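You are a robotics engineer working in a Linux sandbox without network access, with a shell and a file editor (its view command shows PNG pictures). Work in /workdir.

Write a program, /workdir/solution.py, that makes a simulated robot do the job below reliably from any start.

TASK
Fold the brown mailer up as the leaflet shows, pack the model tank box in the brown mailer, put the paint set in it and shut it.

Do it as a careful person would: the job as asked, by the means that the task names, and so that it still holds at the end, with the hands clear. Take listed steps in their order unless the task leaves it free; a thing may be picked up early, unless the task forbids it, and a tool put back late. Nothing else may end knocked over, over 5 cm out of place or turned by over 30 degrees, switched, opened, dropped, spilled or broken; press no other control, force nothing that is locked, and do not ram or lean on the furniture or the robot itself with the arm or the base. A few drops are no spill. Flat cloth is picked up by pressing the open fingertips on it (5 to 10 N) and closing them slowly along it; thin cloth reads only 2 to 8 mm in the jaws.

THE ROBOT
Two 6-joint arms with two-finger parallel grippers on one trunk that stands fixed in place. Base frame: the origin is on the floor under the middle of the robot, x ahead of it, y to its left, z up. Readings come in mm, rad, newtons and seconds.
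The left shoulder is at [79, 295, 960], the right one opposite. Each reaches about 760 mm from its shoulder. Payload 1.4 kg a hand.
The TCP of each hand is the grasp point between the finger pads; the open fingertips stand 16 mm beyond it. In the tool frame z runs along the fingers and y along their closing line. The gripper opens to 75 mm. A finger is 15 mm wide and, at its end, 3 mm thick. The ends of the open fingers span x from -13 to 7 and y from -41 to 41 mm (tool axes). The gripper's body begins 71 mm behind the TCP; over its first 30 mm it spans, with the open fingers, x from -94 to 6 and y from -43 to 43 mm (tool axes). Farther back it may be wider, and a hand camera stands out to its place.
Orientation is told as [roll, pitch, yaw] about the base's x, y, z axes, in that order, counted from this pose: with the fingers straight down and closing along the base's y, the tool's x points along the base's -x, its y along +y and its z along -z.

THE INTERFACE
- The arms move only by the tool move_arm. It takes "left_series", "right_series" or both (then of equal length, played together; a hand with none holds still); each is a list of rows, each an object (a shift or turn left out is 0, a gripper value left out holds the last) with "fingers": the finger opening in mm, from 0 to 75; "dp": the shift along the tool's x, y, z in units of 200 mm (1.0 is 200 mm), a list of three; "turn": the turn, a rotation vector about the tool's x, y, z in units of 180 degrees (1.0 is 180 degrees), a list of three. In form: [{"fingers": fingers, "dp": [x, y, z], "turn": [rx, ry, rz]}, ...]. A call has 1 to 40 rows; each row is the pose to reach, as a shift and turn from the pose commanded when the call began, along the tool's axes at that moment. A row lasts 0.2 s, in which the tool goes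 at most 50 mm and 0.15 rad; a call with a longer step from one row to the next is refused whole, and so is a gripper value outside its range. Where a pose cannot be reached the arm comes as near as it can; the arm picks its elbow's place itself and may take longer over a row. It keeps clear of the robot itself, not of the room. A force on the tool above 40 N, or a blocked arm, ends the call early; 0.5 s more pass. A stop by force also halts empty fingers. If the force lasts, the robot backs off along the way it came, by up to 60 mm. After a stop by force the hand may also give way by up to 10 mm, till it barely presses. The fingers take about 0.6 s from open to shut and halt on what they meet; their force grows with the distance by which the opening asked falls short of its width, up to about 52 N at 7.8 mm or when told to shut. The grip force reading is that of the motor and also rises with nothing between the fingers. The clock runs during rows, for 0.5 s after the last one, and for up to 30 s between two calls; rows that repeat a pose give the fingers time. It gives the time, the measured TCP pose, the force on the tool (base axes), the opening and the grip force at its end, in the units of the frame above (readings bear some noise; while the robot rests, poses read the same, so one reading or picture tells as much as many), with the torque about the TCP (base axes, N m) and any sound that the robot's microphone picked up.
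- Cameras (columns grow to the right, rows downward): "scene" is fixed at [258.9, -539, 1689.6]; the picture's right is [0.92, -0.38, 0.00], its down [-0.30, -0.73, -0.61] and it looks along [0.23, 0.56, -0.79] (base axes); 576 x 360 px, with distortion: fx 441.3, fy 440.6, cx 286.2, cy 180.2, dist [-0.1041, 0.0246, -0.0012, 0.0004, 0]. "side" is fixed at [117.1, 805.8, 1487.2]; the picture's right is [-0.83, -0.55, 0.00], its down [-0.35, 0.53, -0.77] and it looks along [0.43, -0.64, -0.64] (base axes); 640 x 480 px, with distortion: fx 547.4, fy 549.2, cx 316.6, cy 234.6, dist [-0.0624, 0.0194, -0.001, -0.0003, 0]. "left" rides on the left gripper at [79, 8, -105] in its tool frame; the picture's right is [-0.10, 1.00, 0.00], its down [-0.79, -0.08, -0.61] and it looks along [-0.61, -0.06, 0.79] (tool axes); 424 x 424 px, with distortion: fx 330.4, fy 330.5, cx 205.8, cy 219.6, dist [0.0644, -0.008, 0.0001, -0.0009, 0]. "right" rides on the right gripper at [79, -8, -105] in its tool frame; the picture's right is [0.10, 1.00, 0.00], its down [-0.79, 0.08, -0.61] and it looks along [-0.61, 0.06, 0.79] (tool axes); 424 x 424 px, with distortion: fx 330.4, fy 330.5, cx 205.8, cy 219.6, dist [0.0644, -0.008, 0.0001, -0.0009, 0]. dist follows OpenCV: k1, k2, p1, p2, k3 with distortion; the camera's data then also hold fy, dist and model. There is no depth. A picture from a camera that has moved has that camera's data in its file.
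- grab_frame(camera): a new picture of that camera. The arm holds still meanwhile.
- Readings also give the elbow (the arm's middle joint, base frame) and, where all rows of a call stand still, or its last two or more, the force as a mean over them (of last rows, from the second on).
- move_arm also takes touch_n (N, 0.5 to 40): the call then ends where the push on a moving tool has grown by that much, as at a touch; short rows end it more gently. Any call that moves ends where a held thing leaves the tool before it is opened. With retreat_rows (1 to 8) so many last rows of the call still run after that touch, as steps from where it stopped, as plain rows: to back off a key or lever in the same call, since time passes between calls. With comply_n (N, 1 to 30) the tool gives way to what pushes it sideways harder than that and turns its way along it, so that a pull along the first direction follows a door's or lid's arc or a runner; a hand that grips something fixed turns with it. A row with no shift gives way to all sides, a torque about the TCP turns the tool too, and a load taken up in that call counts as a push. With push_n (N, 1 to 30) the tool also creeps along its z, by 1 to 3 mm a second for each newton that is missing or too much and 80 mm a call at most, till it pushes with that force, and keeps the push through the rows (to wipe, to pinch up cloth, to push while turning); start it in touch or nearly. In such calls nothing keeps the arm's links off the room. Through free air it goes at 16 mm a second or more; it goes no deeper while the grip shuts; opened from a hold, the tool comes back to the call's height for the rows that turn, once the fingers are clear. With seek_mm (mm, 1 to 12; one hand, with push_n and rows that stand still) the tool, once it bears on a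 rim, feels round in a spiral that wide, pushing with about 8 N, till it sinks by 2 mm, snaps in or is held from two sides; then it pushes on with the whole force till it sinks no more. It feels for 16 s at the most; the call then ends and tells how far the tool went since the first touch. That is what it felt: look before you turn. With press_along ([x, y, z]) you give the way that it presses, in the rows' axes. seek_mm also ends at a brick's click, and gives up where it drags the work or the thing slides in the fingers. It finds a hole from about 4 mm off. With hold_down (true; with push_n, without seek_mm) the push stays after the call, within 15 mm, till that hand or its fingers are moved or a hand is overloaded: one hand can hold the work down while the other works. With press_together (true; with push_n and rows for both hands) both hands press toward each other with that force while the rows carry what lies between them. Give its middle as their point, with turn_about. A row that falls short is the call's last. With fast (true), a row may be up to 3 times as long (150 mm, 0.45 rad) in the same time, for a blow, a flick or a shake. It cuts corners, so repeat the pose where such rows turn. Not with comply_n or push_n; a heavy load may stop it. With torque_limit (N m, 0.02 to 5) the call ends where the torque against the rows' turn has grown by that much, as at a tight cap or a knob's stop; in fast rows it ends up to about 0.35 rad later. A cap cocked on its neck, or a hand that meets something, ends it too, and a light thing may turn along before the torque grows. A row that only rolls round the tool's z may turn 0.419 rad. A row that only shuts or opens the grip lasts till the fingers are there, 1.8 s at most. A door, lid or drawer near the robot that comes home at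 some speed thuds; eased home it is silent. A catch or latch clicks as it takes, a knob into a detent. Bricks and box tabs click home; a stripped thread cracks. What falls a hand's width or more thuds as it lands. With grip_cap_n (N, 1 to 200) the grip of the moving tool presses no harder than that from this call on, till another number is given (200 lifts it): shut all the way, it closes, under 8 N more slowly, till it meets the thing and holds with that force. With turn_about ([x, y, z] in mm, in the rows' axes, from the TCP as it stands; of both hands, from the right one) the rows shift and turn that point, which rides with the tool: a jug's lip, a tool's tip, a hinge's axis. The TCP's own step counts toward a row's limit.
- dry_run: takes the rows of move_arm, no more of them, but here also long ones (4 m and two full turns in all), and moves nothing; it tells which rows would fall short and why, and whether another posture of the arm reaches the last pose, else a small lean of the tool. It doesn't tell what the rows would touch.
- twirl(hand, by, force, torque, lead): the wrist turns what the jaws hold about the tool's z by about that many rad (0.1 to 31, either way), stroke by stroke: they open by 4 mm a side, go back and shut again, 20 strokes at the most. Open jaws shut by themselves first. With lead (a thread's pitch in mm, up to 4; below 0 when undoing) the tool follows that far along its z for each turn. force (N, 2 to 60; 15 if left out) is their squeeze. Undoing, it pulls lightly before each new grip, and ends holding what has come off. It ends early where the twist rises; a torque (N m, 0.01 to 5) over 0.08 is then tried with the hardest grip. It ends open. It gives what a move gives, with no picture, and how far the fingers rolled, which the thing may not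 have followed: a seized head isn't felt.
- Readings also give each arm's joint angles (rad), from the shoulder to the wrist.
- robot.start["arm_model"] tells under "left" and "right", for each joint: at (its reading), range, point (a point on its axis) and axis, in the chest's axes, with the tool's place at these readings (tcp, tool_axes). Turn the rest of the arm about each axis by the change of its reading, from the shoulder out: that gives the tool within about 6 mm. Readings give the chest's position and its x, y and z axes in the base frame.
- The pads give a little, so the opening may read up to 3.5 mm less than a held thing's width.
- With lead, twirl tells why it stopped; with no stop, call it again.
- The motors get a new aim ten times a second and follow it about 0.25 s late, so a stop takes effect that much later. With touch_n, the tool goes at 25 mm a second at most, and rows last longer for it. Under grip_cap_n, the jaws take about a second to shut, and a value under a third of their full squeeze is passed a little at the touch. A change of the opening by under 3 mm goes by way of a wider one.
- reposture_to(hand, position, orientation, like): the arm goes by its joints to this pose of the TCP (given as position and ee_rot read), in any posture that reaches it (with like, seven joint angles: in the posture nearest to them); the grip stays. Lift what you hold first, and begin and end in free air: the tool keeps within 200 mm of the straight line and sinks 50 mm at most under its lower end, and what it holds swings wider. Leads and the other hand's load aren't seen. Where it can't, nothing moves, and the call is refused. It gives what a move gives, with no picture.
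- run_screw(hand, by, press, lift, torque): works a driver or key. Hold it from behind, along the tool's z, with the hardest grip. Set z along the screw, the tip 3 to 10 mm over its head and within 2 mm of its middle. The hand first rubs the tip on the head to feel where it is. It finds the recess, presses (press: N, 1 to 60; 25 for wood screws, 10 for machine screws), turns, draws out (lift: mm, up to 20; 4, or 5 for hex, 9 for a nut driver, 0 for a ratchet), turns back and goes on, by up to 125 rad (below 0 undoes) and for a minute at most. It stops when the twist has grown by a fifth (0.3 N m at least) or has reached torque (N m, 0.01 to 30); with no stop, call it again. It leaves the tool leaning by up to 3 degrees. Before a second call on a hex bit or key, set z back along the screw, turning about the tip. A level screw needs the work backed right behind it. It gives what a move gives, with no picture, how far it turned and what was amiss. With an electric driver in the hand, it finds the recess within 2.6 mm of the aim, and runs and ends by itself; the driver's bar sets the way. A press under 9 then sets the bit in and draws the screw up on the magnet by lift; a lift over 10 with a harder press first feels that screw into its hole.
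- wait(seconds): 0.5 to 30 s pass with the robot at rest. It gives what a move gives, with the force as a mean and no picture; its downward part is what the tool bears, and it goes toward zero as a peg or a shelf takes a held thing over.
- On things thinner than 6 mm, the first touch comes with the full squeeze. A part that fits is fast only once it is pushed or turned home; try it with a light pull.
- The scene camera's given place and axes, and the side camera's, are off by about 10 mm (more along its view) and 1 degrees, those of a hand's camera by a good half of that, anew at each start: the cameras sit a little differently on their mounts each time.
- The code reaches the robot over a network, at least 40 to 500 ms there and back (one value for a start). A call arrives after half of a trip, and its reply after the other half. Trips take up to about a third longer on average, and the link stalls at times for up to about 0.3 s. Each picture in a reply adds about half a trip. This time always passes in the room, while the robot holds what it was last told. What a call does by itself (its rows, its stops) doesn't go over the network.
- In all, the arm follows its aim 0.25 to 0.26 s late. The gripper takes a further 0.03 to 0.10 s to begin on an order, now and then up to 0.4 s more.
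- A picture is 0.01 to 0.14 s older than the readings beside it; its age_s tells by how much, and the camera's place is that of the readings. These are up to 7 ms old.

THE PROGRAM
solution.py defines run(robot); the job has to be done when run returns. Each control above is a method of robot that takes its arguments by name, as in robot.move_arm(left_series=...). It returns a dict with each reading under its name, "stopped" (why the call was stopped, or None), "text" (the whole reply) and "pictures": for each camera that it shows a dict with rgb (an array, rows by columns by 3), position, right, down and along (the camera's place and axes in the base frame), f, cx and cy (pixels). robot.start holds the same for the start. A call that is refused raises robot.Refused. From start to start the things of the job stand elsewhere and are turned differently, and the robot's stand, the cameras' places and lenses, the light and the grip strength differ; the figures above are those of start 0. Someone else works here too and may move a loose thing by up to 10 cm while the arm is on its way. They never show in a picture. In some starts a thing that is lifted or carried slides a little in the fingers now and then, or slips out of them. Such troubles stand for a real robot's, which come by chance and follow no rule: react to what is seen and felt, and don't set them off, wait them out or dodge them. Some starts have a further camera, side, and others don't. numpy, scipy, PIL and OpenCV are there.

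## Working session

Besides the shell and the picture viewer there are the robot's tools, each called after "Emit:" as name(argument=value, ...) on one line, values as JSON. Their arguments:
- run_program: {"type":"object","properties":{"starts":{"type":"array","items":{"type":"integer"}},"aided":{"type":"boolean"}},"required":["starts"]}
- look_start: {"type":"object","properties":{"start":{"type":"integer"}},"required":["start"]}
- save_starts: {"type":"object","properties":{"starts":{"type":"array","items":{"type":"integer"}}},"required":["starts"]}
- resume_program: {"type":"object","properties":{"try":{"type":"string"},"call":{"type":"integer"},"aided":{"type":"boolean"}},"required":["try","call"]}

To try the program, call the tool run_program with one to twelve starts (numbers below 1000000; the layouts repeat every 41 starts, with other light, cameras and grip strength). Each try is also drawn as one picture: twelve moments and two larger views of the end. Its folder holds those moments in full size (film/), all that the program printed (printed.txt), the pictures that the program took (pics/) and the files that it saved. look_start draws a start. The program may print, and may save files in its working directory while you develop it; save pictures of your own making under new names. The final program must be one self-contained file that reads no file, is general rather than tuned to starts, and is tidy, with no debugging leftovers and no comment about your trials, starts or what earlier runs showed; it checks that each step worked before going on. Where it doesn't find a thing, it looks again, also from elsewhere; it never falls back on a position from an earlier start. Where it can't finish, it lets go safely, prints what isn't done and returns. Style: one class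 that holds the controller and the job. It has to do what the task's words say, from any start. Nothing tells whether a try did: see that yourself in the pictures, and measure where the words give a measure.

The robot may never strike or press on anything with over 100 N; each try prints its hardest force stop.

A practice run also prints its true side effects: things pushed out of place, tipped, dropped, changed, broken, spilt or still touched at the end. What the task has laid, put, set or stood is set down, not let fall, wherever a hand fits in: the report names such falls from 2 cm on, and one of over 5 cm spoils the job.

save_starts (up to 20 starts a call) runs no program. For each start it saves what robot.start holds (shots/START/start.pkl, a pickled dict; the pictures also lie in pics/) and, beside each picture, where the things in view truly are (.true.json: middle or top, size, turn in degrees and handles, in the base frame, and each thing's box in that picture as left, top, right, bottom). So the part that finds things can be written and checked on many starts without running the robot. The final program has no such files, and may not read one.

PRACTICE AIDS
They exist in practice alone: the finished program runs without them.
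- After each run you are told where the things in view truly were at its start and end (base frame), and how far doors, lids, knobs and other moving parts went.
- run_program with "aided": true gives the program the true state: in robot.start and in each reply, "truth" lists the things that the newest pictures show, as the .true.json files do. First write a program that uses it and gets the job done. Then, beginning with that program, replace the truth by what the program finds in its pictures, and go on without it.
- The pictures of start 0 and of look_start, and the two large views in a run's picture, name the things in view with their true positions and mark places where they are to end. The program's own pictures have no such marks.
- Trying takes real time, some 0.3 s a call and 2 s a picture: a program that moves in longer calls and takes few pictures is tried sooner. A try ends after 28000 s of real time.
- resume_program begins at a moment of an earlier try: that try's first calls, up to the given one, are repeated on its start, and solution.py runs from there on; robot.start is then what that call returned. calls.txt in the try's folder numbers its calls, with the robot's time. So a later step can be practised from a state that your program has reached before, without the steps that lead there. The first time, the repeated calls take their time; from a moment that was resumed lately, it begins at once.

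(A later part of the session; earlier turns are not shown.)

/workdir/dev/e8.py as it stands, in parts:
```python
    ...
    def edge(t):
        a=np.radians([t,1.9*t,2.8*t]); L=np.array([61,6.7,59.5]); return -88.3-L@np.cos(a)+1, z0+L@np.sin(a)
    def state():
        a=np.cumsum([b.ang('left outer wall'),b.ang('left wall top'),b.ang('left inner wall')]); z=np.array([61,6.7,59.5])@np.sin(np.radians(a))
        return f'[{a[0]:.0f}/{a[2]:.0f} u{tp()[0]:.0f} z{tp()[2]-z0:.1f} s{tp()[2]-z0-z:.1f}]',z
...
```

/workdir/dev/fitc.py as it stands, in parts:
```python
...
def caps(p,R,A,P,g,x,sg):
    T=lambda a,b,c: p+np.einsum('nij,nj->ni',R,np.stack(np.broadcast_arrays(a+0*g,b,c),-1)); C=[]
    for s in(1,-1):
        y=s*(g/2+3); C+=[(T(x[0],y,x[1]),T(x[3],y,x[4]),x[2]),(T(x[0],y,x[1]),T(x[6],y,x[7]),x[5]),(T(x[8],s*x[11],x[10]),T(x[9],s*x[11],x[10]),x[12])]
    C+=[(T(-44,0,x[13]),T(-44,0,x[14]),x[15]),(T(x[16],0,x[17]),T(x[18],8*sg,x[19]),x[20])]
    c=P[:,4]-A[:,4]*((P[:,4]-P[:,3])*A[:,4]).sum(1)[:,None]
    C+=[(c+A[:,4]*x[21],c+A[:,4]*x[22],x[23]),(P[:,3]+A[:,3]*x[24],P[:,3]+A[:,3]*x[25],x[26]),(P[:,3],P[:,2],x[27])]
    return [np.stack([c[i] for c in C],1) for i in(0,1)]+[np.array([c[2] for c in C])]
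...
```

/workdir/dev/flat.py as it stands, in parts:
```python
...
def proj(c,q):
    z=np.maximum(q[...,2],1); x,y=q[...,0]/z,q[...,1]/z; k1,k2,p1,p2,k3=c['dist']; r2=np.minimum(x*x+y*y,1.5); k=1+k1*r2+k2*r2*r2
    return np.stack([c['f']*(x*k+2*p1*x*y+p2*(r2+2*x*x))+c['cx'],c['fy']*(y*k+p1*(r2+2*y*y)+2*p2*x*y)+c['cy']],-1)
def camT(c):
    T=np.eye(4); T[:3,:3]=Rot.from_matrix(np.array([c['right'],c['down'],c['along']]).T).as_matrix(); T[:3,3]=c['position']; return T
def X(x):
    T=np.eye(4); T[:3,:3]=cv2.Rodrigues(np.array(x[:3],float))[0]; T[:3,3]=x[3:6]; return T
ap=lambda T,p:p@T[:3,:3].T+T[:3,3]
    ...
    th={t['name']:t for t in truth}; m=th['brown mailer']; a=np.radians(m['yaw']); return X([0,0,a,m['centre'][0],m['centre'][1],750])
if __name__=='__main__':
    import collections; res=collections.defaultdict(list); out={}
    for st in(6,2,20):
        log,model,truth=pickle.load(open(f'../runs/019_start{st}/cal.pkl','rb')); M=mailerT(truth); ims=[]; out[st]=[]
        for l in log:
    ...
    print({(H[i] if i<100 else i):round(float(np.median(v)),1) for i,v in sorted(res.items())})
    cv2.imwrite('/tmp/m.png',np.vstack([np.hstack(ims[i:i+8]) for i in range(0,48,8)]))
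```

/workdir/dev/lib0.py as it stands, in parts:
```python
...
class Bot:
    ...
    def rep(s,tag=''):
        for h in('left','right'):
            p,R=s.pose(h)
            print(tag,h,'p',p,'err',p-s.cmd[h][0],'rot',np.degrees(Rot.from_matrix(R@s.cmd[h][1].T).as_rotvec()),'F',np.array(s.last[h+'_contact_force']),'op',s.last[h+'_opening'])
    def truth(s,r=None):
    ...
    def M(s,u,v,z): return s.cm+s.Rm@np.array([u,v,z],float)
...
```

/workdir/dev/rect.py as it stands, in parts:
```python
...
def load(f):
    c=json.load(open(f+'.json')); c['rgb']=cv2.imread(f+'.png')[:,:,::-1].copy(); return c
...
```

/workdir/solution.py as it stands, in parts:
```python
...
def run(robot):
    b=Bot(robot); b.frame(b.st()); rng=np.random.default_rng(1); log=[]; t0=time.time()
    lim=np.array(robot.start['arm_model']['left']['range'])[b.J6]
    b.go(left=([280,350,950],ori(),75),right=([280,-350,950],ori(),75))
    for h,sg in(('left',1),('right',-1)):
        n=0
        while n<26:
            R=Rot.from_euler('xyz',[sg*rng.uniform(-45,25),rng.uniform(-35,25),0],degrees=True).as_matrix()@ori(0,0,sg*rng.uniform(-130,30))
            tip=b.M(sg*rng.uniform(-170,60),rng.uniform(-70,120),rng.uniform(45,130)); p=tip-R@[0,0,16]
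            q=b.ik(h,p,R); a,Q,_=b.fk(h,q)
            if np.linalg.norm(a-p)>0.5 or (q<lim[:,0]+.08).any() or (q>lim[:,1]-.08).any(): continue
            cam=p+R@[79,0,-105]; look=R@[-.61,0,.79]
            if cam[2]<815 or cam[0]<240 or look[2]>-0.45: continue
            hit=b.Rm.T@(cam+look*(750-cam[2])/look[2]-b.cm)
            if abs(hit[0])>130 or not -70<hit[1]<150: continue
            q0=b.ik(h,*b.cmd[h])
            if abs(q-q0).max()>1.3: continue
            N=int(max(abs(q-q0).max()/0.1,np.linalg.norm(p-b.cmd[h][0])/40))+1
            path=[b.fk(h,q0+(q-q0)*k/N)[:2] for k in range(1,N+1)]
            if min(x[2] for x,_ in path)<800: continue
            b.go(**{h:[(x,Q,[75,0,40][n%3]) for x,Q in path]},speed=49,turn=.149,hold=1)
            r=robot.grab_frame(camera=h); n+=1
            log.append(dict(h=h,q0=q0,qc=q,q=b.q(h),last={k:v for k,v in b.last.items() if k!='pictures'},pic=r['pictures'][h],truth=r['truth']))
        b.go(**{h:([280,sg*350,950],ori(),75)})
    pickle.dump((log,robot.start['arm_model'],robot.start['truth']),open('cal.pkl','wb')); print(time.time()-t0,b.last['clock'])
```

```bash
cd /workdir/dev
python3 - <<'E'
from flat import *
ims=[]
for st in(6,2):
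    log,_,_=pickle.load(open(f'../runs/019_start{st}/cal.pkl','rb'))
    for k in(0,1,2,26,27,28):
        l=log[k]; c=l['pic']; im=cv2.resize(c['rgb'][150:270,90:330,::-1],None,fx=2.4,fy=2.4,interpolation=cv2.INTER_CUBIC); ims.append(cv2.putText(im,str(l['last'][l['h']+'_opening']),(5,25),0,1,(0,255,255),2))
cv2.imwrite('/tmp/m.png',np.vstack([np.hstack(ims[i:i+3]) for i in range(0,12,3)]))
print({k:v for k,v in c.items() if k!='rgb'}); print(l['last'].keys())
E
```

```text
{'position': array([ 440.7, -249.4,  903.6]), 'right': array([-0.9956, -0.0922, -0.018 ]), 'down': array([-0.0618,  0.4984,  0.8647]), 'along': array([-0.0707,  0.862 , -0.5019]), 'f': 330.4, 'cx': 205.8, 'cy': 219.6, 'fy': 330.5, 'dist': array([ 0.0644, -0.008 ,  0.0001, -0.0009,  0.    ]), 'model': 'radial', 'age_s': 0.015}
dict_keys(['stopped', 'text', 'clock', 'left_position', 'left_ee_rot', 'left_contact_force', 'left_torque', 'left_opening', 'left_grip_force', 'left_joint angles', 'left_elbow', 'right_position', 'right_ee_rot', 'right_contact_force', 'right_torque', 'right_opening', 'right_grip_force', 'right_joint angles', 'right_elbow', "right joints allow a turn about the tool's z of", 'chest position', 'chest axes', 'truth'])
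```

View /tmp/m.png

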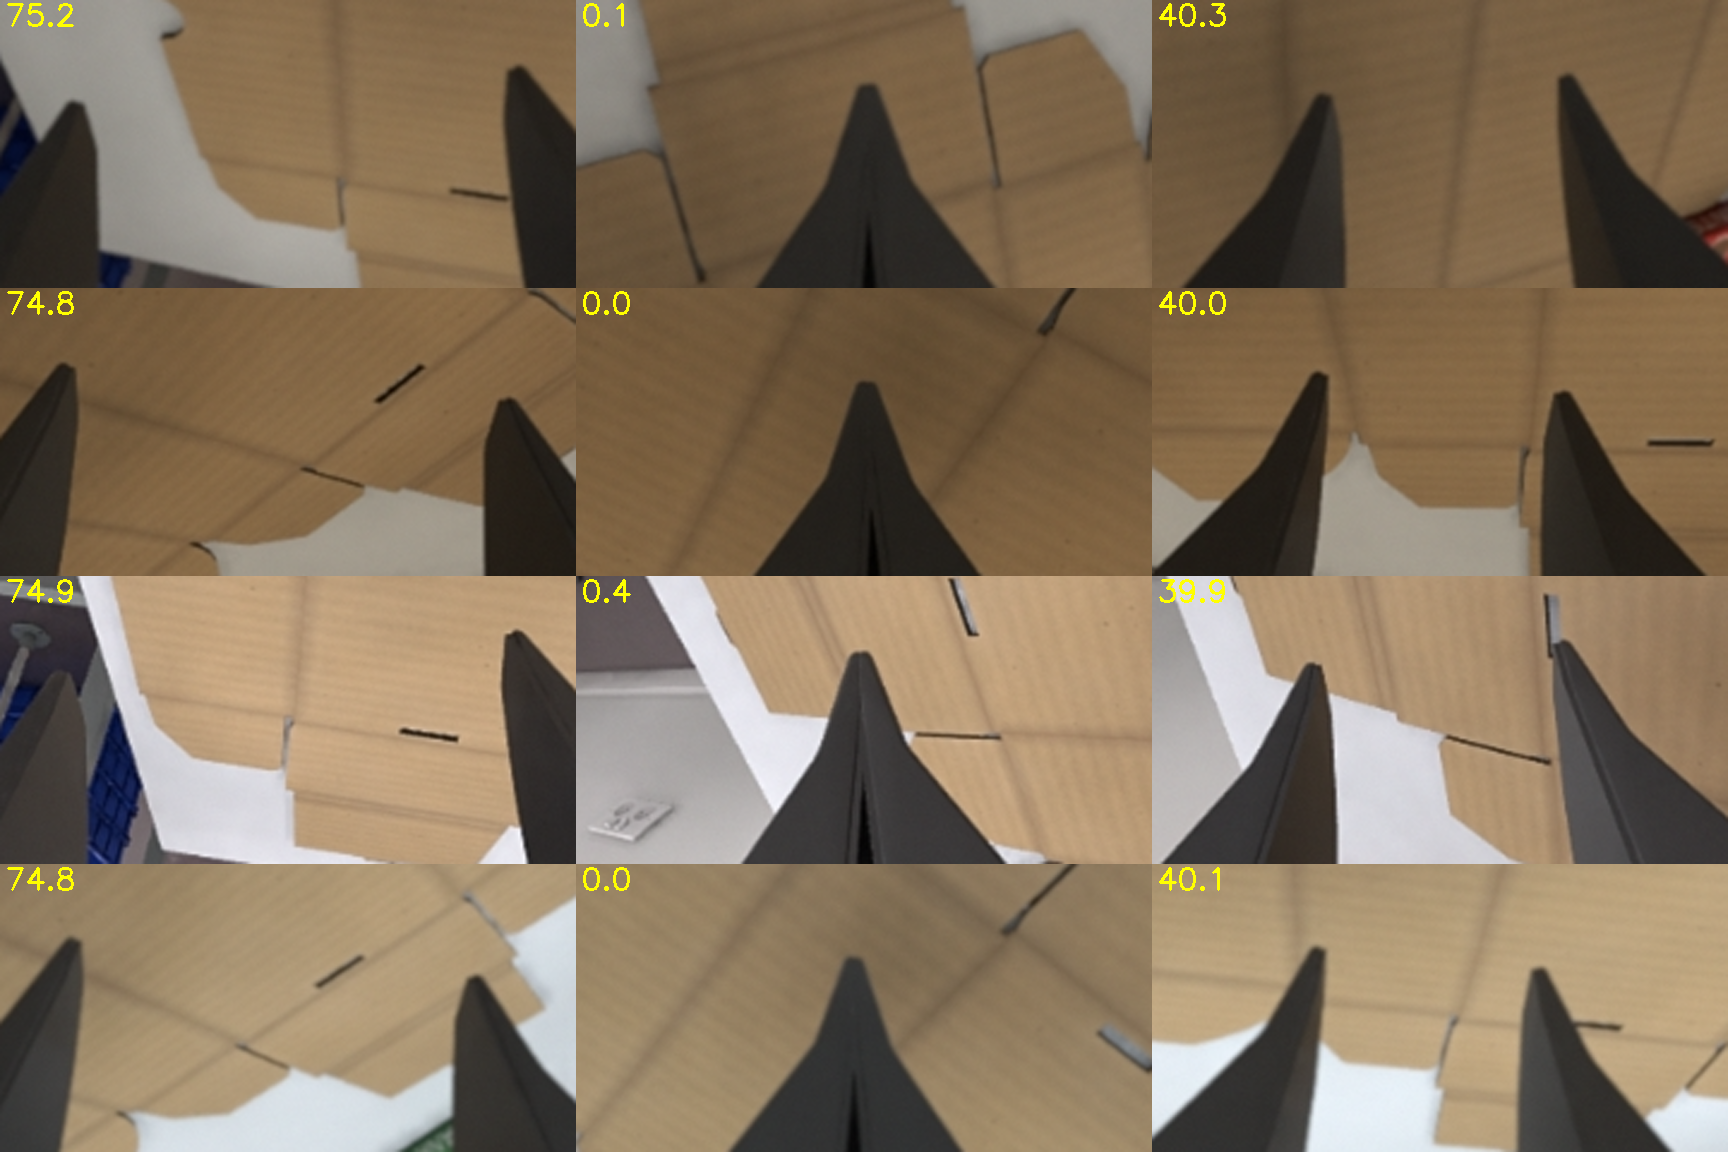

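```bash
cd /workdir/dev; cat > fing.py <<'E'
from flat import *
np.set_printoptions(precision=1,suppress=True,linewidth=200)
R0=np.diag([-1.,1,-1]); inv=np.linalg.inv
MT={(6,'left'):[-.68,-.61,.12,-1.47,-1.17,-1.14],(6,'right'):[.3,-.07,.58,-2.6,-.7,-.83],(2,'left'):[.44,.26,.83,-2.7,1.8,2],(2,'right'):[.19,0,-.21,1.4,.5,-15.1],(20,'left'):[.31,-.14,.35,-5.84,6,3.5],(20,'right'):[.17,.14,-.36,2.86,4,-1.1]}
def ray(c,px):
    K=np.array([[c['f'],0,c['cx']],[0,c['fy'],c['cy']],[0,0,1]]); u=cv2.undistortPoints(np.array(px,float).reshape(-1,1,2),K,c['dist']).reshape(-1,2); return np.c_[u,np.ones(len(u))]
for st in(6,2,20):
    log,_,_=pickle.load(open(f'../runs/019_start{st}/cal.pkl','rb'))
    for h in('left','right'):
        D=[l for l in log if l['h']==h]; l=D[0]; c=l['pic']; T=np.eye(4); T[:3,:3]=Rot.from_euler('xyz',l['last'][h+'_ee_rot']).as_matrix()@R0; T[:3,3]=l['last'][h+'_position']
        m=np.array(MT[st,h]); M=inv(T)@camT(c)@X(np.r_[np.radians(m[:3]),m[3:]]); A={}
        for k,g in enumerate((75,0,40)):
            I=np.percentile([x['pic']['rgb'].max(2) for x in D[k::3]],70,axis=0); I=cv2.resize(I,None,fx=4,fy=4,interpolation=cv2.INTER_CUBIC)
            th=(np.median(I[1500:,:200])*0+np.percentile(I[900:1200],8)+np.median(I[300:600]))/2; dark=I<th; dark[:560]=0
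            for sg in((-1,1) if g else (0,)):
                cx=proj(c,ap(inv(M),np.array([0,0,16.])))[0]*4; d=dark.copy()
                if sg: d[:,:int(cx)] &= sg<0; d[:,int(cx):] &= sg>0
                y=np.nonzero(d.any(1))[0][0]; x=np.nonzero(d[y:y+8])[1].mean(); r=M[:3,:3]@ray(c,[[(x-1.5)/4,(y-2)/4]])[0]; A[g,sg]=r
                if g==75 and h=='left' and st==6:
                    px=[[((np.nonzero(d[v])[0][0 if sg>0 else -1])-1.5)/4,(v-1.5)/4] for v in range(y+4,y+620,24)]; r=ray(c,px)@M[:3,:3].T; print('pad',(M[:3,3]+r*((sg*37.5-M[1,3])/r[:,1])[:,None])[:,[0,2]].T)
        B=[];b=[]
        for (g,sg),r in A.items():
            P_=np.eye(3)-np.outer(r,r)/(r@r); B.append(P_@np.diag([1,sg,1.])); b.append(P_@(M[:3,3]-[0,sg*g/2,0]))
        x,res,*_=np.linalg.lstsq(np.vstack(B),np.concatenate(b),rcond=None); print(st,h,'apex',x,np.sqrt(res/10),M[:3,3])
E
python3 fing.py
```

```text
pad [[  5.9   2.4  -0.7  -4.2  -6.1  -7.8  -9.7 -11.6 -13.2 -15.1 -16.7 -18.3 -19.7 -21.3 -22.3 -23.9 -25.1 -26.4 -27.9 -29.2 -30.4 -31.6 -33.1 -34.2 -35.4 -36.6]
 [ 14.6  15.   14.9  15.   13.1  10.9   8.9   7.    4.9   3.    0.9  -1.2  -3.5  -5.6  -8.1 -10.1 -12.2 -14.4 -16.3 -18.4 -20.5 -22.5 -24.3 -26.3 -28.2 -30.1]]
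pad [[  8.2   3.   -0.   -3.1  -5.7  -7.7  -9.7 -11.4 -13.1 -14.8 -16.5 -18.2 -19.5 -20.8 -22.5 -23.4 -24.7 -26.  -27.6 -28.8 -30.  -31.3 -32.5 -33.3 -34.5 -35.7]
 [ 10.8  14.6  14.6  14.5  13.7  12.   10.4   8.3   6.3   4.3   2.3   0.4  -1.9  -4.2  -6.1  -8.6 -10.7 -12.8 -14.6 -16.6 -18.6 -20.6 -22.6 -24.8 -26.6 -28.5]]
6 left apex [ 4.8  2.3 17.1] [0.2] [  81.4    6.8 -104.4]
6 right apex [ 5.9  1.7 13.6] [0.1] [  79.9   -9.2 -105.7]
2 left apex [ 54.3 -15.  -64.4] [3.1] [  76.9    5.3 -104. ]
2 right apex [ 6.6  1.3 11.9] [0.1] [  87.6   -7.4 -117.2]
20 left apex [ 7.5  1.2 11.6] [0.3] [  73.     1.7 -105.1]
20 right apex [ 7.4  1.  11.4] [0.3] [  77.6   -4.9 -108.9]
```

```bash
mkdir -p /workdir/src; cd /workdir/src; cat > a_head.py <<'E'
"""Folds the mailer blank, packs the tank box and the paint set in it and shuts it.

Mailer frame: u to the right, v towards the lid, z up from the underside of the base (mm).
Hand poses are written for the right hand in that frame and mirrored for the left one.
"""
from collections import namedtuple

import cv2
import numpy as np
from scipy.ndimage import gaussian_filter, gaussian_filter1d, map_coordinates
from scipy.spatial.transform import Rotation

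HANDS = ("left", "right")
SIDE = {"left": -1, "right": 1}
OTHER = {"left": "right", "right": "left"}
U, V, Z = np.eye(3)
TABLE = 750.0
CARD = 3.0
SPRING = 22.0                                   # degrees by which a crease springs back
DOWN = np.diag([-1.0, 1.0, -1.0])               # the tool's axes at zero roll, pitch and yaw
JOINTS = [0, 1, 3, 4, 5, 6]
STIFFNESS = np.array([72.0, 68.0, 67.0, 11.5, 12.0, 10.0])      # N m / rad
SLACK = np.radians([0.18, 0.68, 0.40, 0.27, 0.34, 0.30])        # by which a joint trails its aim
FLEX = np.radians([0.0, 0.08, 0.15, 0.45, 0.0, 0.0])            # per N m, unseen by the readings
TIP = np.array([0.0, 0.0, 15.5])

# Right half of the blank: name, parent, point on the crease, direction across it, outline.
# The outline runs anticlockwise from one end of the crease to the other.
PANELS = [
    ("front", "base", (0, -51.5), (0, -1), [(-86.5, -51.5), (-86.5, -111.8), (86.5, -111.8), (86.5, -51.5)]),
    ("back", "base", (0, 51.5), (0, 1), [(86.5, 51.5), (86.5, 112.4), (-86.5, 112.4), (-86.5, 51.5)]),
    ("lid", "back", (0, 112.4), (0, 1), [(77.2, 112.4), (77.2, 212.1), (-77.2, 212.1), (-77.2, 112.4)]),
    ("tuck", "lid", (0, 212.1), (0, 1), [(73, 212.1), (73, 250), (70.5, 259), (64, 265.4), (55, 268), (-55, 268),
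                                         (-64, 265.4), (-70.5, 259), (-73, 250), (-73, 212.1)]),
    ("front ear", "front", (85, -80), (1, 0), [(85, -110), (109, -108.5), (133, -94), (133, -58), (130, -55), (85, -54.5)]),
    ("back ear", "back", (85, 80), (1, 0), [(85, 54.5), (130, 55), (133, 58), (133, 94), (109, 108.5), (85, 110)]),
    ("outer", "base", (88.3, 0), (1, 0), [(88.3, -53), (149.4, -53), (149.4, 53), (88.3, 53)]),
    ("top", "outer", (149.4, 0), (1, 0), [(149.4, -49.2), (156.1, -49.2), (156.1, 49.2), (149.4, 49.2)]),
    ("inner", "top", (156.1, 0), (1, 0), [(156.1, -49), (216, -46), (216, 46), (156.1, 49)]),
    ("wing", "lid", (77.2, 160), (1, 0), [(77.2, 115), (90, 117.8), (100, 122.7), (110.3, 130.6), (120.3, 141.7),
                                          (130.2, 157), (130, 187.5), (77.2, 206.5)]),
]
BASE = [(-88.3, -51.5), (88.3, -51.5), (88.3, 51.5), (-88.3, 51.5)]

# Layout of the estimated state: joint zeros, camera mounts, the mailer's pose, its folds, one picture's own error.
ZERO = {"left": slice(0, 6), "right": slice(6, 12)}
MOUNT = {"left": slice(12, 18), "right": slice(18, 24), "scene": slice(24, 30), "side": slice(30, 36)}
POSE, FOLDS, WOBBLE = slice(36, 42), slice(42, 58), slice(58, 64)

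Spot = namedtuple("Spot", "pose opening wrench")
Panel = namedtuple("Panel", "name parent pivot axis outline normals limits")


class Trouble(Exception):
    """A step did not go as planned."""


def turn(axis, degrees):
    return cv2.Rodrigues(np.radians(degrees) * np.asarray(axis, float))[0]


def frame(rotation=np.eye(3), position=(0, 0, 0)):
    pose = np.eye(4)
    pose[:3, :3], pose[:3, 3] = rotation, position
    return pose


def screw(x):
    return frame(cv2.Rodrigues(np.array(x[:3], float))[0], x[3:6])


def rotvec(rotation):
    return Rotation.from_matrix(rotation).as_rotvec()


def carry(pose, points):
    return np.asarray(points, float) @ pose[:3, :3].T + pose[:3, 3]


def inverse(pose):
    return frame(pose[:3, :3].T, -pose[:3, :3].T @ pose[:3, 3])


def unit(vectors):
    vectors = np.asarray(vectors, float)
    return vectors / (np.linalg.norm(vectors, axis=-1, keepdims=True) + 1e-12)


def polar(degrees):
    return np.cos(np.radians(degrees)), np.sin(np.radians(degrees))


class MailerJob:
    def __init__(self, robot):
        self.robot = robot
        self.reading = robot.start
        self.arms = {hand: self.arm_model(hand) for hand in HANDS}
        self.aim = {hand: self.read_pose(hand) for hand in HANDS}
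        self.joints = {hand: self.read_joints(hand) for hand in HANDS}
        self.drift = {hand: np.zeros(6) for hand in HANDS}
        self.wrench = {hand: np.zeros(6) for hand in HANDS}
        self.opening = {hand: 75.0 for hand in HANDS}
        self.panels = self.cut_panels()
        self.index = {panel.name: k for k, panel in enumerate(self.panels)}
        self.marks = self.edge_marks()
        self.state = np.zeros(64)
        self.spread = np.diag(np.r_[[0.04] * 12, ([0.012] * 3 + [5, 5, 8]) * 2, ([0.02] * 3 + [10, 10, 15]) * 2,
                                    [1e-4] * 28] ** 2)
        self.obstacles = []
E
cat > b_arm.py <<'E'

    # ------------------------------------------------------------------ the arms

    def arm_model(self, hand):
        model, start = self.robot.start["arm_model"][hand], self.robot.start
        chest = frame(np.array(start["chest axes"], float).T, start["chest position"])
        tool = frame(Rotation.from_matrix(np.array(model["tool_axes"]).T).as_matrix(), model["tcp"])
        return {"axes": unit(np.array(model["axis"])[JOINTS] @ chest[:3, :3].T),
                "points": carry(chest, np.array(model["point"])[JOINTS]), "tool": chest @ tool,
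                "at": np.array(model["at"])[JOINTS], "range": np.array(model["range"])[JOINTS]}

    def read_pose(self, hand):
        rotation = Rotation.from_euler("xyz", self.reading[hand + "_ee_rot"]).as_matrix() @ DOWN
        return frame(rotation, self.reading[hand + "_position"])

    def read_joints(self, hand):
        return np.array(self.reading[hand + "_joint angles"], float)[JOINTS]

    def chain(self, hand, joints):
        """The tool's pose and each joint's axis and place, by the robot's own model."""
        arm, link, axes, points = self.arms[hand], np.eye(4), [], []
        for axis, point, angle in zip(arm["axes"], arm["points"], joints - arm["at"]):
            axes.append(link[:3, :3] @ axis)
            points.append(carry(link, point))
            rotation = cv2.Rodrigues(axis * angle)[0]
            link = link @ frame(rotation, point - rotation @ point)
        return link @ arm["tool"], np.array(axes), np.array(points)

    def true_chain(self, hand, joints):
        """As chain, with the calibrated joint zeros and the sag under the arm's weight."""
        tool, axes, points = self.chain(hand, joints)
        weights = np.array([[1, 1, 0, 0, 0, 0], [1, 1, 1, 0, 0, 0], [1] * 6]) * np.array([[0.012], [0.008], [0.008]])
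        levers = np.array([points[2], points[3], carry(tool, (-40, 0, -140))])[:, None] - points
        load = ((levers[..., 0] * axes[:, 1] - levers[..., 1] * axes[:, 0]) * weights).sum(0)
        return self.chain(hand, joints + self.state[ZERO[hand]] + FLEX * load)

    def tool(self, hand):
        return self.true_chain(hand, self.read_joints(hand))[0]

    def solve(self, hand, pose, joints=None):
        """Joint readings that truly bring the tool to the pose, and their least margin to a joint's end."""
        if joints is None:
            bearing = -np.arctan2(*(pose[:2, 3] - self.arms[hand]["points"][0, :2])[::-1])
            roll = np.arctan2(-pose[1, 0] - pose[0, 1], pose[1, 1] - pose[0, 0])
            joints = np.array([bearing, 0.4, 1.6, 1.0, 1.57, (bearing + roll + np.pi) % (2 * np.pi) - np.pi])
        for _ in range(40):
            tool, axes, points = self.true_chain(hand, joints)
            error = np.r_[pose[:3, 3] - tool[:3, 3], 200 * rotvec(pose[:3, :3] @ tool[:3, :3].T)]
            if np.linalg.norm(error) < 0.05:
                ends = self.arms[hand]["range"]
                return joints, min((joints - ends[:, 0]).min(), (ends[:, 1] - joints).min())
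            jacobian = np.vstack([np.cross(axes, tool[:3, 3] - points).T, 200 * axes.T])
            step = np.linalg.solve(jacobian.T @ jacobian + 10 * np.eye(6), jacobian.T @ error)
            joints = joints + step / max(1.0, np.abs(step).max() / 0.4)
        return joints, -1.0

    def spot(self, hand, point, rotation, opening, at=TIP, push=(0, 0, 0), base=None):
        """The hand with its point `at` on `point`, pushing there; both in the mailer's frame, as for the right hand."""
        base = self.box() if base is None else base
        mirror = np.diag([SIDE[hand], 1.0, 1.0])
        lever = rotation @ np.asarray(at, float)
        pose = base @ frame(mirror @ rotation @ np.diag([1.0, SIDE[hand], 1.0]), mirror @ (point - lever))
        force, lever = (base[:3, :3] @ mirror @ vector for vector in (np.asarray(push, float), lever))
        return Spot(pose, opening, np.r_[force, np.cross(lever, force) / 1000])

    def here(self, hand, shift=(0, 0, 0), opening=None):
        """Where the hand is meant to be now, shifted along the base's axes."""
        pose = frame(position=shift) @ self.true_chain(hand, self.joints[hand])[0]
        return Spot(pose, self.opening[hand] if opening is None else opening, np.zeros(6))

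    def move(self, pace=30.0, rest=0, cap=None, **paths):
        """Takes the hands through their spots in straight lines, by up to `pace` mm a row."""
        paths = {hand: [path] if isinstance(path, Spot) else path for hand, path in paths.items()}
        last = {hand: self.here(hand)._replace(wrench=self.wrench[hand]) for hand in paths}
        joints = {hand: self.joints[hand] for hand in paths}
        tracks = {hand: [] for hand in paths}
        for k in range(max(map(len, paths.values()))):
            goal = {hand: path[min(k, len(path) - 1)] for hand, path in paths.items()}
            steps = {hand: inverse(last[hand].pose) @ goal[hand].pose for hand in paths}
            count = int(max(max(np.linalg.norm(step[:3, 3]) / pace, np.linalg.norm(rotvec(step[:3, :3])) / 0.12,
                                np.linalg.norm((goal[hand].wrench - last[hand].wrench)[:3]) / 8)
                            for hand, step in steps.items())) + 1
            for hand, step in steps.items():
                for part in np.arange(1, count + 1) / count:
                    pose = last[hand].pose @ screw(part * np.r_[rotvec(step[:3, :3]), step[:3, 3]])
                    joints[hand], margin = self.solve(hand, pose, joints[hand])
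                    if margin < 0.01:
                        raise Trouble(f"the {hand} hand cannot reach {np.round(pose[:3, 3])}")
                    wrench = (1 - part) * last[hand].wrench + part * goal[hand].wrench
                    tracks[hand].append((joints[hand], goal[hand].opening, wrench))
            last = goal
        self.play({hand: track + track[-1:] * rest for hand, track in tracks.items()}, cap)

    def play(self, tracks, cap=None):
        """Runs joint tracks, aiming beyond them by what the joints' friction and the wanted push take up."""
        aims = {}
        for hand, track in tracks.items():
            before, drift, aims[hand] = self.joints[hand], self.drift[hand], []
            for joints, opening, wrench in track:
                drift = np.clip(drift + 3 * (joints - before), -SLACK, SLACK)
                tool, axes, points = self.chain(hand, joints)
                torques = np.cross(axes, tool[:3, 3] - points) @ wrench[:3] / 1000 + axes @ wrench[3:]
                ends = self.arms[hand]["range"]
                aim = np.clip(joints + drift + torques / STIFFNESS, ends[:, 0] + 0.012, ends[:, 1] - 0.012)
                aims[hand].append(self.chain(hand, aim)[0])
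                before = joints
            self.joints[hand], self.opening[hand], self.wrench[hand] = track[-1]
            self.drift[hand] = drift
        rows, last = [], dict(self.aim)
        for k in range(len(track)):
            steps = {hand: inverse(last[hand]) @ aims[hand][k] for hand in tracks}
            steps = {hand: np.r_[rotvec(step[:3, :3]), step[:3, 3]] for hand, step in steps.items()}
            count = int(max(max(np.linalg.norm(s[:3]) / 0.148, np.linalg.norm(s[3:]) / 49.5) for s in steps.values())) + 1
            rows += [{hand: (last[hand] @ screw(steps[hand] * n / count), tracks[hand][k][1]) for hand in tracks}
                     for n in range(1, count + 1)]
            last = {hand: aims[hand][k] for hand in tracks}
        for first in range(0, len(rows), 40):
            self.send(rows[first:first + 40], cap)

    def send(self, rows, cap):
        orders = {} if cap is None else {"grip_cap_n": cap}
        for hand in rows[0]:
            steps = [(inverse(self.aim[hand]) @ row[hand][0], row[hand][1]) for row in rows]
            orders[hand + "_series"] = [{"fingers": float(opening), "dp": (step[:3, 3] / 200).tolist(),
                                         "turn": (rotvec(step[:3, :3]) / np.pi).tolist()} for step, opening in steps]
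        self.reading = self.robot.move_arm(**orders)
        self.aim.update({hand: pose for hand, (pose, _) in rows[-1].items()})
        if self.reading["stopped"] or "out of reach" in self.reading["text"]:
            self.regain()

    def regain(self):
        """After a call that fell short, takes the hands' true places for their aims."""
        cause = self.reading["stopped"] or "a pose was out of reach"
        for hand in HANDS:
            self.joints[hand], self.aim[hand] = self.read_joints(hand), self.read_pose(hand)
            self.drift[hand], self.wrench[hand] = np.zeros(6), np.zeros(6)
        raise Trouble(f"a move was cut short: {cause}")

    def settle(self, *hands):
        """Nudges hands in free air until they are within a millimetre or so of where they are meant to be."""
        for _ in range(2):
            tracks = {}
            for hand in hands:
                wanted, joints = self.joints[hand], self.read_joints(hand)
                miss = self.chain(hand, wanted)[0][:3, 3] - self.chain(hand, joints)[0][:3, 3]
                if np.linalg.norm(miss) > 1.3:
                    error, lead = wanted - joints, self.drift[hand] + wanted - joints
                    lead = np.where(lead * error > 0, np.maximum(abs(lead), 0.7 * SLACK), SLACK) * np.sign(error)
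                    tracks[hand] = np.where(abs(error) > 0.001, lead, self.drift[hand])
            if not tracks:
                return
            self.drift.update(tracks)
            self.send([{hand: (self.chain(hand, self.joints[hand] + lead)[0], self.opening[hand])
                        for hand, lead in tracks.items()}], None)

    def grip(self, hand, opening, cap=None, rest=0):
        self.play({hand: [(self.joints[hand], opening, self.wrench[hand])] * (1 + rest)}, cap)
        return self.reading[hand + "_opening"]

    # ------------------------------------------------------------------ keeping clear

    @staticmethod
    def hull(hand, opening):
        """Balls (x, y, z, radius) in tool axes that make up the hand."""
        rows = [(14, -3, 1.5), (5, -11, 2.5), (-4, -18, 3), (-16, -25, 4), (-30, -33, 5), (-45, -45, 7), (-62, -70, 8)]
        balls = [(x, side * (opening / 2 + r), z, r) for z, far, r in rows for side in (-1, 1)
                 for x in np.linspace(far, 7 - r, 2 + int(-far / 12))]
        balls += [(x, y, -86, 15) for x in np.linspace(-79, -9, 5) for y in (-28, -9, 9, 28)]
        balls += [(-44, 0, z, 35) for z in (-130, -160, -190)]
        balls += [(x, -8 * SIDE[hand], -105, r) for x, r in ((15, 12), (35, 12), (55, 12), (82, 24))]
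        return np.array(balls, float)

    def balls(self, hand, joints, opening):
        """The hand, wrist and forearm as balls in the base frame."""
        tool, axes, points = self.true_chain(hand, joints)
        hull = self.hull(hand, opening)
        wrist = points[4] - axes[4] * ((points[4] - points[3]) @ axes[4])
        arm = [np.r_[wrist + axes[4] * d, 35] for d in (-67, -33, 0, 33, 67)] + [np.r_[points[3], 54]]
        arm += [np.r_[points[3] + (points[2] - points[3]) * part, 32] for part in np.linspace(0.2, 1, 6)]
        return np.vstack([np.c_[carry(tool, hull[:, :3]), hull[:, 3]], arm])

    def card_gaps(self, balls):
        """For each panel, how far the nearest ball is from it."""
        gaps = []
        for panel, pose in zip(self.panels, self.panel_poses()):
            local = carry(inverse(pose), balls[:, :3])
            beside = np.maximum((local[:, :2] @ panel.normals.T - panel.limits).max(1), 0)
            gaps.append((np.hypot(beside, local[:, 2] - CARD / 2) - balls[:, 3]).min() - CARD / 2)
        return np.array(gaps)

    def room_gap(self, balls):
        """How far the balls are from the robot's own platform and from the things that stand about."""
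        gaps = []
        for pose, half in self.obstacles + [(frame(position=(0, 0, 840)), (172, 450, 25))]:
            beyond = np.maximum(np.abs(carry(inverse(pose), balls[:, :3])) - half, 0)
            gaps.append((np.linalg.norm(beyond, axis=1) - balls[:, 3]).min())
        return min(gaps)

    @staticmethod
    def arm_gap(one, two):
        return (np.linalg.norm(one[:, None, :3] - two[:, :3], axis=2) - one[:, 3:] - two[:, 3]).min()

    def gaps(self, hand, joints, opening):
        balls, other = self.balls(hand, joints, opening), OTHER[hand]
        return np.array([(balls[:, 2] - balls[:, 3]).min() - TABLE, self.card_gaps(balls).min(), self.room_gap(balls),
                         self.arm_gap(balls, self.balls(other, self.joints[other], self.opening[other]))])

    def route(self, hand, goal):
        """A joint track to the goal that keeps clear of everything: straight if it can be, else by way of higher poses."""
        start, (end, margin) = self.joints[hand], self.solve(hand, goal.pose)
        if margin < 0.01:
            raise Trouble(f"the {hand} hand cannot reach {np.round(goal.pose[:3, 3])}")
        openings = (self.opening[hand], goal.opening)
        ends = [self.gaps(hand, joints, opening) for joints, opening in zip((start, end), openings)]

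        def lifted(joints, rise, back):
            pose = self.true_chain(hand, joints)[0]
            inward = unit((self.arms[hand]["points"][0] - pose[:3, 3]) * (1, 1, 0))
            found, margin = self.solve(hand, frame(position=rise * Z + back * inward) @ pose, joints)
            return found if margin > 0.02 else None

        def leg(first, second):
            reach = np.linalg.norm(self.chain(hand, second)[0][:3, 3] - self.chain(hand, first)[0][:3, 3])
            return list(np.linspace(first, second, int(max(reach / 40, np.abs(second - first).max() / 0.12)) + 2)[1:])

        best = (-np.inf, None)
        for rise, back in ((0, 0), (40, 0), (80, 20), (60, 80), (130, 40), (110, 120), (200, 100), (180, 180)):
            vias = [lifted(joints, rise, back) for joints in (start, end)] if rise else []
            stops = [start] + [via for via in vias if via is not None] + [end]
            track = sum((leg(a, b) for a, b in zip(stops, stops[1:])), [])
            places = np.array([self.chain(hand, joints)[0][:3, 3] for joints in [start] + track])
            slack = np.inf
            for joints, place in zip(track, places[1:]):
                away = np.linalg.norm(place - places[[0, -1]], axis=1)
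                wanted = np.minimum(22, np.min([gap - 3 + 0.15 * d for gap, d in zip(ends, away)], axis=0))
                slack = min(slack, (self.gaps(hand, joints, goal.opening) - wanted).min())
                if slack < best[0]:
                    break
            if slack > best[0]:
                best = (slack, track)
            if slack >= 0:
                break
        if best[0] < -12:
            raise Trouble(f"the {hand} hand finds no clear way")
        return [(joints, goal.opening, np.zeros(6)) for joints in best[1]]

    def travel(self, **goals):
        """Takes the hands through free air to their goals, together where they stay apart."""
        tracks = {hand: self.route(hand, goal) for hand, goal in goals.items()}
        count = max(map(len, tracks.values()))
        tracks = {hand: track + track[-1:] * (count - len(track)) for hand, track in tracks.items()}
        if len(tracks) == 2 and min(self.arm_gap(self.balls("left", *a[:2]), self.balls("right", *b[:2]))
                                    for a, b in zip(tracks["left"], tracks["right"])) < 20:
            for hand, goal in goals.items():
                self.travel(**{hand: goal})
        else:
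            self.play({hand: track + track[-1:] for hand, track in tracks.items()})
E
cat > c_model.py <<'E'

    # ------------------------------------------------------------------ the mailer's model

    @staticmethod
    def cut_panels():
        def panel(name, parent, pivot, across, outline):
            outline = np.array(outline, float)
            normals = unit((np.roll(outline, -1, 0) - outline) @ [[0, -1], [1, 0]])
            return Panel(name, parent, np.r_[pivot, CARD / 2], np.array([across[1], -across[0], 0.0]), outline, normals,
                         (normals * outline).sum(1))

        panels = [panel("base", None, (0, 0), (0, 0), BASE)] + [panel(*row) for row in PANELS[:4]]
        middle = [p.name for p in panels]
        for hand, side in SIDE.items():
            for name, parent, pivot, across, outline in PANELS[4:]:
                flip = np.array([side, 1])
                panels.append(panel(f"{hand} {name}", parent if parent in middle else f"{hand} {parent}",
                                    flip * pivot, flip * across, (flip * outline)[::side]))
        return panels

    def box(self):
        return frame(Rotation.from_euler("xyz", self.state[POSE][:3]).as_matrix(), self.state[POSE][3:])

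    def fold(self, name):
        return np.degrees(self.state[FOLDS][self.index[name] - 1])

    def panel_poses(self):
        """For each panel, the pose that takes the flat blank's coordinates to the base frame."""
        poses = [self.box()]
        for panel, angle in zip(self.panels[1:], self.state[FOLDS]):
            rotation = cv2.Rodrigues(panel.axis * angle)[0]
            poses.append(poses[self.index[panel.parent]] @ frame(rotation, panel.pivot - rotation @ panel.pivot))
        return np.array(poses)

    def restart(self, where, values, deviations):
        """Sets part of the state anew, unrelated to all that is known."""
        where = np.arange(len(self.state))[where]
        self.state[where] = values
        self.spread[where, :] = self.spread[:, where] = 0
        self.spread[where, where] = np.square(deviations)

    def expect(self, name, degrees, doubt):
        self.restart(FOLDS.start + self.index[name] - 1, np.radians(degrees), np.radians(doubt))

    def place(self, pose, doubt):
        """Takes the mailer to lie on the table about there."""
        yaw = np.arctan2(pose[1, 0], pose[0, 0])
        self.restart(POSE, [0, 0, yaw, pose[0, 3], pose[1, 3], TABLE], [1e-3, 1e-3, doubt / 150, doubt, doubt, 0.1])

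    def edge_marks(self):
        """Points along the cut edges and the creases: panel, place, direction out of the panel, whether a crease."""
        marks = []
        for k, panel in enumerate(self.panels[1:], 1):
            corners = panel.outline
            for n, (first, second) in enumerate(zip(corners, np.roll(corners, -1, 0))):
                count = max(1, int(np.linalg.norm(second - first) / 5))
                for part in (np.arange(count) + 0.5) / count:
                    point, crease = first + part * (second - first), n == len(corners) - 1
                    beyond = point + 2.5 * panel.normals[n]
                    joined = any((p.normals @ beyond < p.limits).all() for p in self.panels)
                    notch = np.hypot(point[0], point[1] + 112) < 13
                    slot = abs(abs(point[0]) - 88) < 3 and abs(point[1]) < 14 or abs(point[0]) > 215 and abs(point[1]) < 12
                    rim = crease and panel.name.endswith(("top", "inner"))
                    if (crease or not joined) and not (notch or slot or rim):
                        marks.append((k, *point, *panel.normals[n], crease))
        marks = np.array(marks)
        flat = np.zeros((len(marks), 1))
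        owners = marks[:, 0].astype(int)
        moved = np.eye(len(self.panels), dtype=bool)
        for k, panel in enumerate(self.panels[1:], 1):
            moved[k] |= moved[self.index[panel.parent]]
        return {"panel": owners, "point": np.c_[marks[:, 1:3], flat + CARD / 2], "out": np.c_[marks[:, 3:5], flat],
                "crease": marks[:, 5] > 0, "moved": moved[owners, 1:]}
E
cat > d_see.py <<'E'

    # ------------------------------------------------------------------ seeing

    def snap(self, camera):
        self.reading = self.robot.grab_frame(camera=camera)
        return self.prepare(camera, self.reading["pictures"][camera])

    def prepare(self, camera, picture):
        axes = Rotation.from_matrix(np.array([picture[key] for key in ("right", "down", "along")]).T).as_matrix()
        shot = {"camera": camera, "pose": frame(axes, picture["position"]), "rgb": picture["rgb"],
                "focal": np.array([picture["f"], picture.get("fy", picture["f"])]),
                "centre": np.array([picture["cx"], picture["cy"]]), "dist": np.array(picture.get("dist", np.zeros(5)))}
        if camera in HANDS:
            shot.update(joints=self.read_joints(camera), opening=self.opening[camera],
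                        pose=inverse(self.read_pose(camera)) @ shot["pose"])
        colour = gaussian_filter(picture["rgb"].astype(np.float32), (0.7, 0.7, 0))
        red, green, blue = colour.transpose(2, 0, 1)
        shot.update(red=red, brown=red - blue, card=(red - blue > 0.28 * red) & (green > 0.6 * red) & (red > 45))
        return shot

    def camera_pose(self, shot):
        """The camera's true pose, and how each of its unknowns would move it (turn, shift at the origin)."""
        camera, twists = shot["camera"], np.zeros((len(self.state), 6))
        pose = shot["pose"]
        if camera in HANDS:
            tool, axes, points = self.true_chain(camera, shot["joints"])
            twists[ZERO[camera]] = np.c_[axes, np.cross(points, axes)]
            pose = tool @ pose
        for where in (MOUNT[camera], WOBBLE):
            pose = pose @ screw(self.state[where])
            axes = pose[:3, :3].T
            twists[where] = np.block([[axes, np.cross(pose[:3, 3], axes)], [np.zeros((3, 3)), axes]])
        return pose, twists

    @staticmethod
    def project(shot, pose, points):
        local = carry(inverse(pose), points)
        x, y = (local[..., k] / np.maximum(local[..., 2], 1.0) for k in (0, 1))
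        k1, k2, p1, p2, _ = shot["dist"]
        r2 = np.minimum(x * x + y * y, 1.5)
        radial = 1 + k1 * r2 + k2 * r2 * r2
        return np.stack([x * radial + 2 * p1 * x * y + p2 * (r2 + 2 * x * x),
                         y * radial + 2 * p2 * x * y + p1 * (r2 + 2 * y * y)], -1) * shot["focal"] + shot["centre"]

    @staticmethod
    def sample(image, pixels):
        return map_coordinates(image, [pixels[..., 1], pixels[..., 0]], order=1, mode="nearest")

    def learn_fingertips(self, shot):
        """Finds the two open fingertips in a hand's picture, which tells where its camera sits."""
        where, level = MOUNT[shot["camera"]], np.median(shot["red"][shot["card"]]) if shot["card"].any() else 150
        tips = np.array([(6.0, side * (shot["opening"] / 2 + 1.4), 14.0) for side in (-1, 1)])

        def pixels(mount):
            return self.project(shot, shot["pose"] @ screw(mount), tips)

        for k, guess in enumerate(pixels(self.state[where])):
            left, top = np.maximum(guess.astype(int) - (35, 40), 0)
            window = cv2.resize(shot["red"][top:top + 90, left:left + 70], None, fx=4, fy=4, interpolation=cv2.INTER_CUBIC)
            finger = np.percentile(window[-60:], 10)
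            dark = cv2.morphologyEx((window < (finger + level) / 2).astype(np.uint8), cv2.MORPH_OPEN, np.ones((7, 7)))
            labels = cv2.connectedComponents(dark)[1]
            rows, columns = np.nonzero((labels == np.bincount(labels[-1], dark[-1]).argmax()) & (dark > 0))
            if len(rows) < 2000 or rows.min() < 8 or np.ptp(columns[rows < rows.min() + 28]) > 50:
                continue
            seen = np.array([columns[rows < rows.min() + 8].mean() - 1.5, rows.min() - 2]) / 4 + (left, top)
            now = pixels(self.state[where])[k]
            slope = np.zeros((2, len(self.state)))
            slope[:, where] = np.array([(pixels(self.state[where] + d)[k] - now) / 1e-4 for d in 1e-4 * np.eye(6)]).T
            doubt = slope @ self.spread @ slope.T + 0.7 ** 2 * np.eye(2)
            if (seen - now) @ np.linalg.solve(doubt, seen - now) < 20:
                gain = self.spread @ slope.T @ np.linalg.inv(doubt)
                self.state += gain @ (seen - now)
                self.spread -= gain @ slope @ self.spread

    def place_marks(self, eye, chosen=slice(None)):
        """The marks in the base frame, on the face that is turned to the eye, with their directions out and along."""
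        poses = self.panel_poses()[self.marks["panel"][chosen]]
        points = np.einsum("nij,nj->ni", poses[:, :3, :3], self.marks["point"][chosen]) + poses[:, :3, 3]
        out, face = np.einsum("nij,nj->ni", poses[:, :3, :3], self.marks["out"][chosen]), poses[:, :3, 2]
        face = face * np.sign(((eye - points) * face).sum(1))[:, None]
        return points + face * CARD / 2, out, face

    def hidden(self, eye, points):
        """Which points some panel hides from the eye."""
        hidden = np.zeros(len(points), bool)
        for panel, pose in zip(self.panels, self.panel_poses()):
            start, ends = carry(inverse(pose), eye), carry(inverse(pose), points)
            part = (CARD / 2 - start[2]) / (ends[:, 2] - start[2] + 1e-9)
            hits = start[:2] + part[:, None] * (ends[:, :2] - start[:2])
            hidden |= (part > 0) & (part < 1) & ((hits @ panel.normals.T - panel.limits).max(1) < 0)
        return hidden

    def find_edges(self, shot, reach):
        """Looks across each mark in view for its edge; gives the marks, the edges' pixels and their normals."""
        pose = self.camera_pose(shot)[0]
        points, out, face = self.place_marks(pose[:3, 3])
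        pixels = self.project(shot, pose, points)
        normals = unit((self.project(shot, pose, points + np.cross(face, out)) - pixels) @ [[0, -1], [1, 0]])
        normals *= np.sign(((self.project(shot, pose, points + out) - pixels) * normals).sum(1))[:, None]
        size = np.array(shot["red"].shape[::-1])
        seen = ((points - pose[:3, 3]) @ pose[:3, 2] > 30) & (np.abs(pixels - size / 2) < size / 2 - 3).all(1)
        chosen = np.nonzero(seen & ~self.hidden(pose[:3, 3], points))[0]
        steps = np.arange(-reach - 8, reach + 8.01, 0.5)
        lines = pixels[chosen, None] + normals[chosen, None] * steps[:, None]
        inside = (np.abs(lines - size / 2) < size / 2 - 3).all(-1)
        brown, red = self.sample(shot["brown"], lines), self.sample(shot["red"], lines)
        level = np.median(shot["brown"][shot["card"]]) if shot["card"].any() else 50.0
        score = -2 * gaussian_filter1d(brown, 1.5, order=1, axis=1) / level
        score *= (np.roll(brown, 8, 1) > 0.6 * level) & (np.roll(brown, -12, 1) < 0.5 * level) & (np.roll(red, -14, 1) > 75)
        valley = 150 * gaussian_filter1d(np.log(red + 1), 4, order=2, axis=1) * (brown.min(1) > 0.55 * level)[:, None]
        score = np.where(self.marks["crease"][chosen, None], valley * (reach <= 8), score)
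        score *= (np.abs(steps) <= reach) & np.roll(inside, -14, 1) & np.roll(inside, 8, 1)
        best = (score * (1 - 0.3 * np.abs(steps) / reach)).argmax(1).clip(1, len(steps) - 2)
        before, peak, after = (score[np.arange(len(best)), best + k] for k in (-1, 0, 1))
        offsets = steps[best] + 0.5 * np.clip(0.5 * (before - after) / (before - 2 * peak + after - 1e-9), -0.5, 0.5)
        found = (peak > 0.08) & (np.abs(offsets) < reach - 0.3)
        chosen = chosen[found]
        return chosen, pixels[chosen] + normals[chosen] * offsets[found, None], normals[chosen]

    def edge_errors(self, shot, chosen, edges, normals):
        """How far the marks lie from their edges (pixels), and how that changes with the state."""
        pose, twists = self.camera_pose(shot)
        points = self.place_marks(pose[:3, 3], chosen)[0]
        pixels = self.project(shot, pose, points)
        slopes = np.stack([((self.project(shot, pose, points + 0.01 * axis) - pixels) * normals).sum(1) / 0.01
                           for axis in np.eye(3)], 1)
        poses = self.panel_poses()
        axes = np.array([poses[0][:3, 0], poses[0][:3, 1], Z])
        twists = -twists
        twists[POSE] = np.block([[axes, np.cross(poses[0][:3, 3], axes)], [np.zeros((3, 3)), np.eye(3)]])
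        for k, (panel, link) in enumerate(zip(self.panels[1:], poses[1:]), FOLDS.start):
            axis = link[:3, :3] @ panel.axis
            twists[k] = np.r_[axis, np.cross(carry(link, panel.pivot), axis)]
        jacobian = np.c_[np.cross(points, slopes), slopes] @ twists.T
        jacobian[:, FOLDS] *= self.marks["moved"][chosen]
        return ((pixels - edges) * normals).sum(1), jacobian

    def fit(self, shot, reaches):
        """Draws the state towards the edges in the picture; gives the number of marks that then lie on an edge."""
        self.restart(WOBBLE, 0, [0.004] * 3 + [0.9] * 3)
        prior, knowledge = self.state.copy(), np.linalg.inv(self.spread)
        for reach in reaches:
            edges, scale = self.find_edges(shot, reach), max(0.8, reach / 4)
            for _ in range(3):
                errors, jacobian = self.edge_errors(shot, *edges)
                weights = 1 / (scale ** 2 + errors ** 2)
                curvature = knowledge + jacobian.T @ (jacobian * weights[:, None])
                self.state -= np.linalg.solve(curvature, jacobian.T @ (errors * weights) + knowledge @ (self.state - prior))
        self.spread = np.linalg.inv(curvature)
        return int((np.abs(errors) < 1.2).sum())
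E
cat > e_job.py <<'E'

    # ------------------------------------------------------------------ the job

    @staticmethod
    def tilted(yaw, *tilts):
        """Tool axes in the mailer's frame: fingers down, camera `yaw` degrees from +u, then each (axis, degrees)."""
        rotation = turn(Z, yaw) @ np.diag([1.0, -1.0, -1.0])
        for axis, degrees in tilts:
            rotation = turn(axis, degrees) @ rotation
        return rotation

    def park(self, *hands):
        self.travel(**{hand: Spot(frame(turn(Z, SIDE[hand] * 60) @ DOWN, (300, -SIDE[hand] * 300, 940)), 75, np.zeros(6))
                       for hand in hands})

    def calibrate(self):
        """Each hand looks at the flat blank from several postures, which gives its joint zeros and its camera's mount."""
        base = frame(turn(Z, -90), self.box()[:3, 3])
        views = [((110, 0, 120), 0, 10, 15), ((95, -10, 90), -80, 15, 15), ((110, 20, 80), 0, 35, -25),
                 ((110, 0, 90), -45, 5, 35), ((100, 30, 110), 30, 30, 25)]
        for n, (point, yaw, out, back) in enumerate(views):
            self.travel(**{hand: self.spot(hand, point, self.tilted(yaw, (V, out), (U, back)), 75, base=base)
                           for hand in HANDS})
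            for hand in HANDS:
                shot = self.snap(hand)
                self.learn_fingertips(shot)
                self.fit(shot, (45, 35, 25, 15, 8, 5, 3, 3) if n < 2 else (20, 12, 6, 3, 3))
E
cat > z_tail.py <<'E'


def run(robot):
    MailerJob(robot).run()
E
cat > ../dev/harness.py <<'E'

import pickle,base64,zlib,time,traceback,sys
np.set_printoptions(precision=1,suppress=True,linewidth=220)
TN={'front':'front wall','back':'back wall','lid':'lid','tuck':'tuck flap'}
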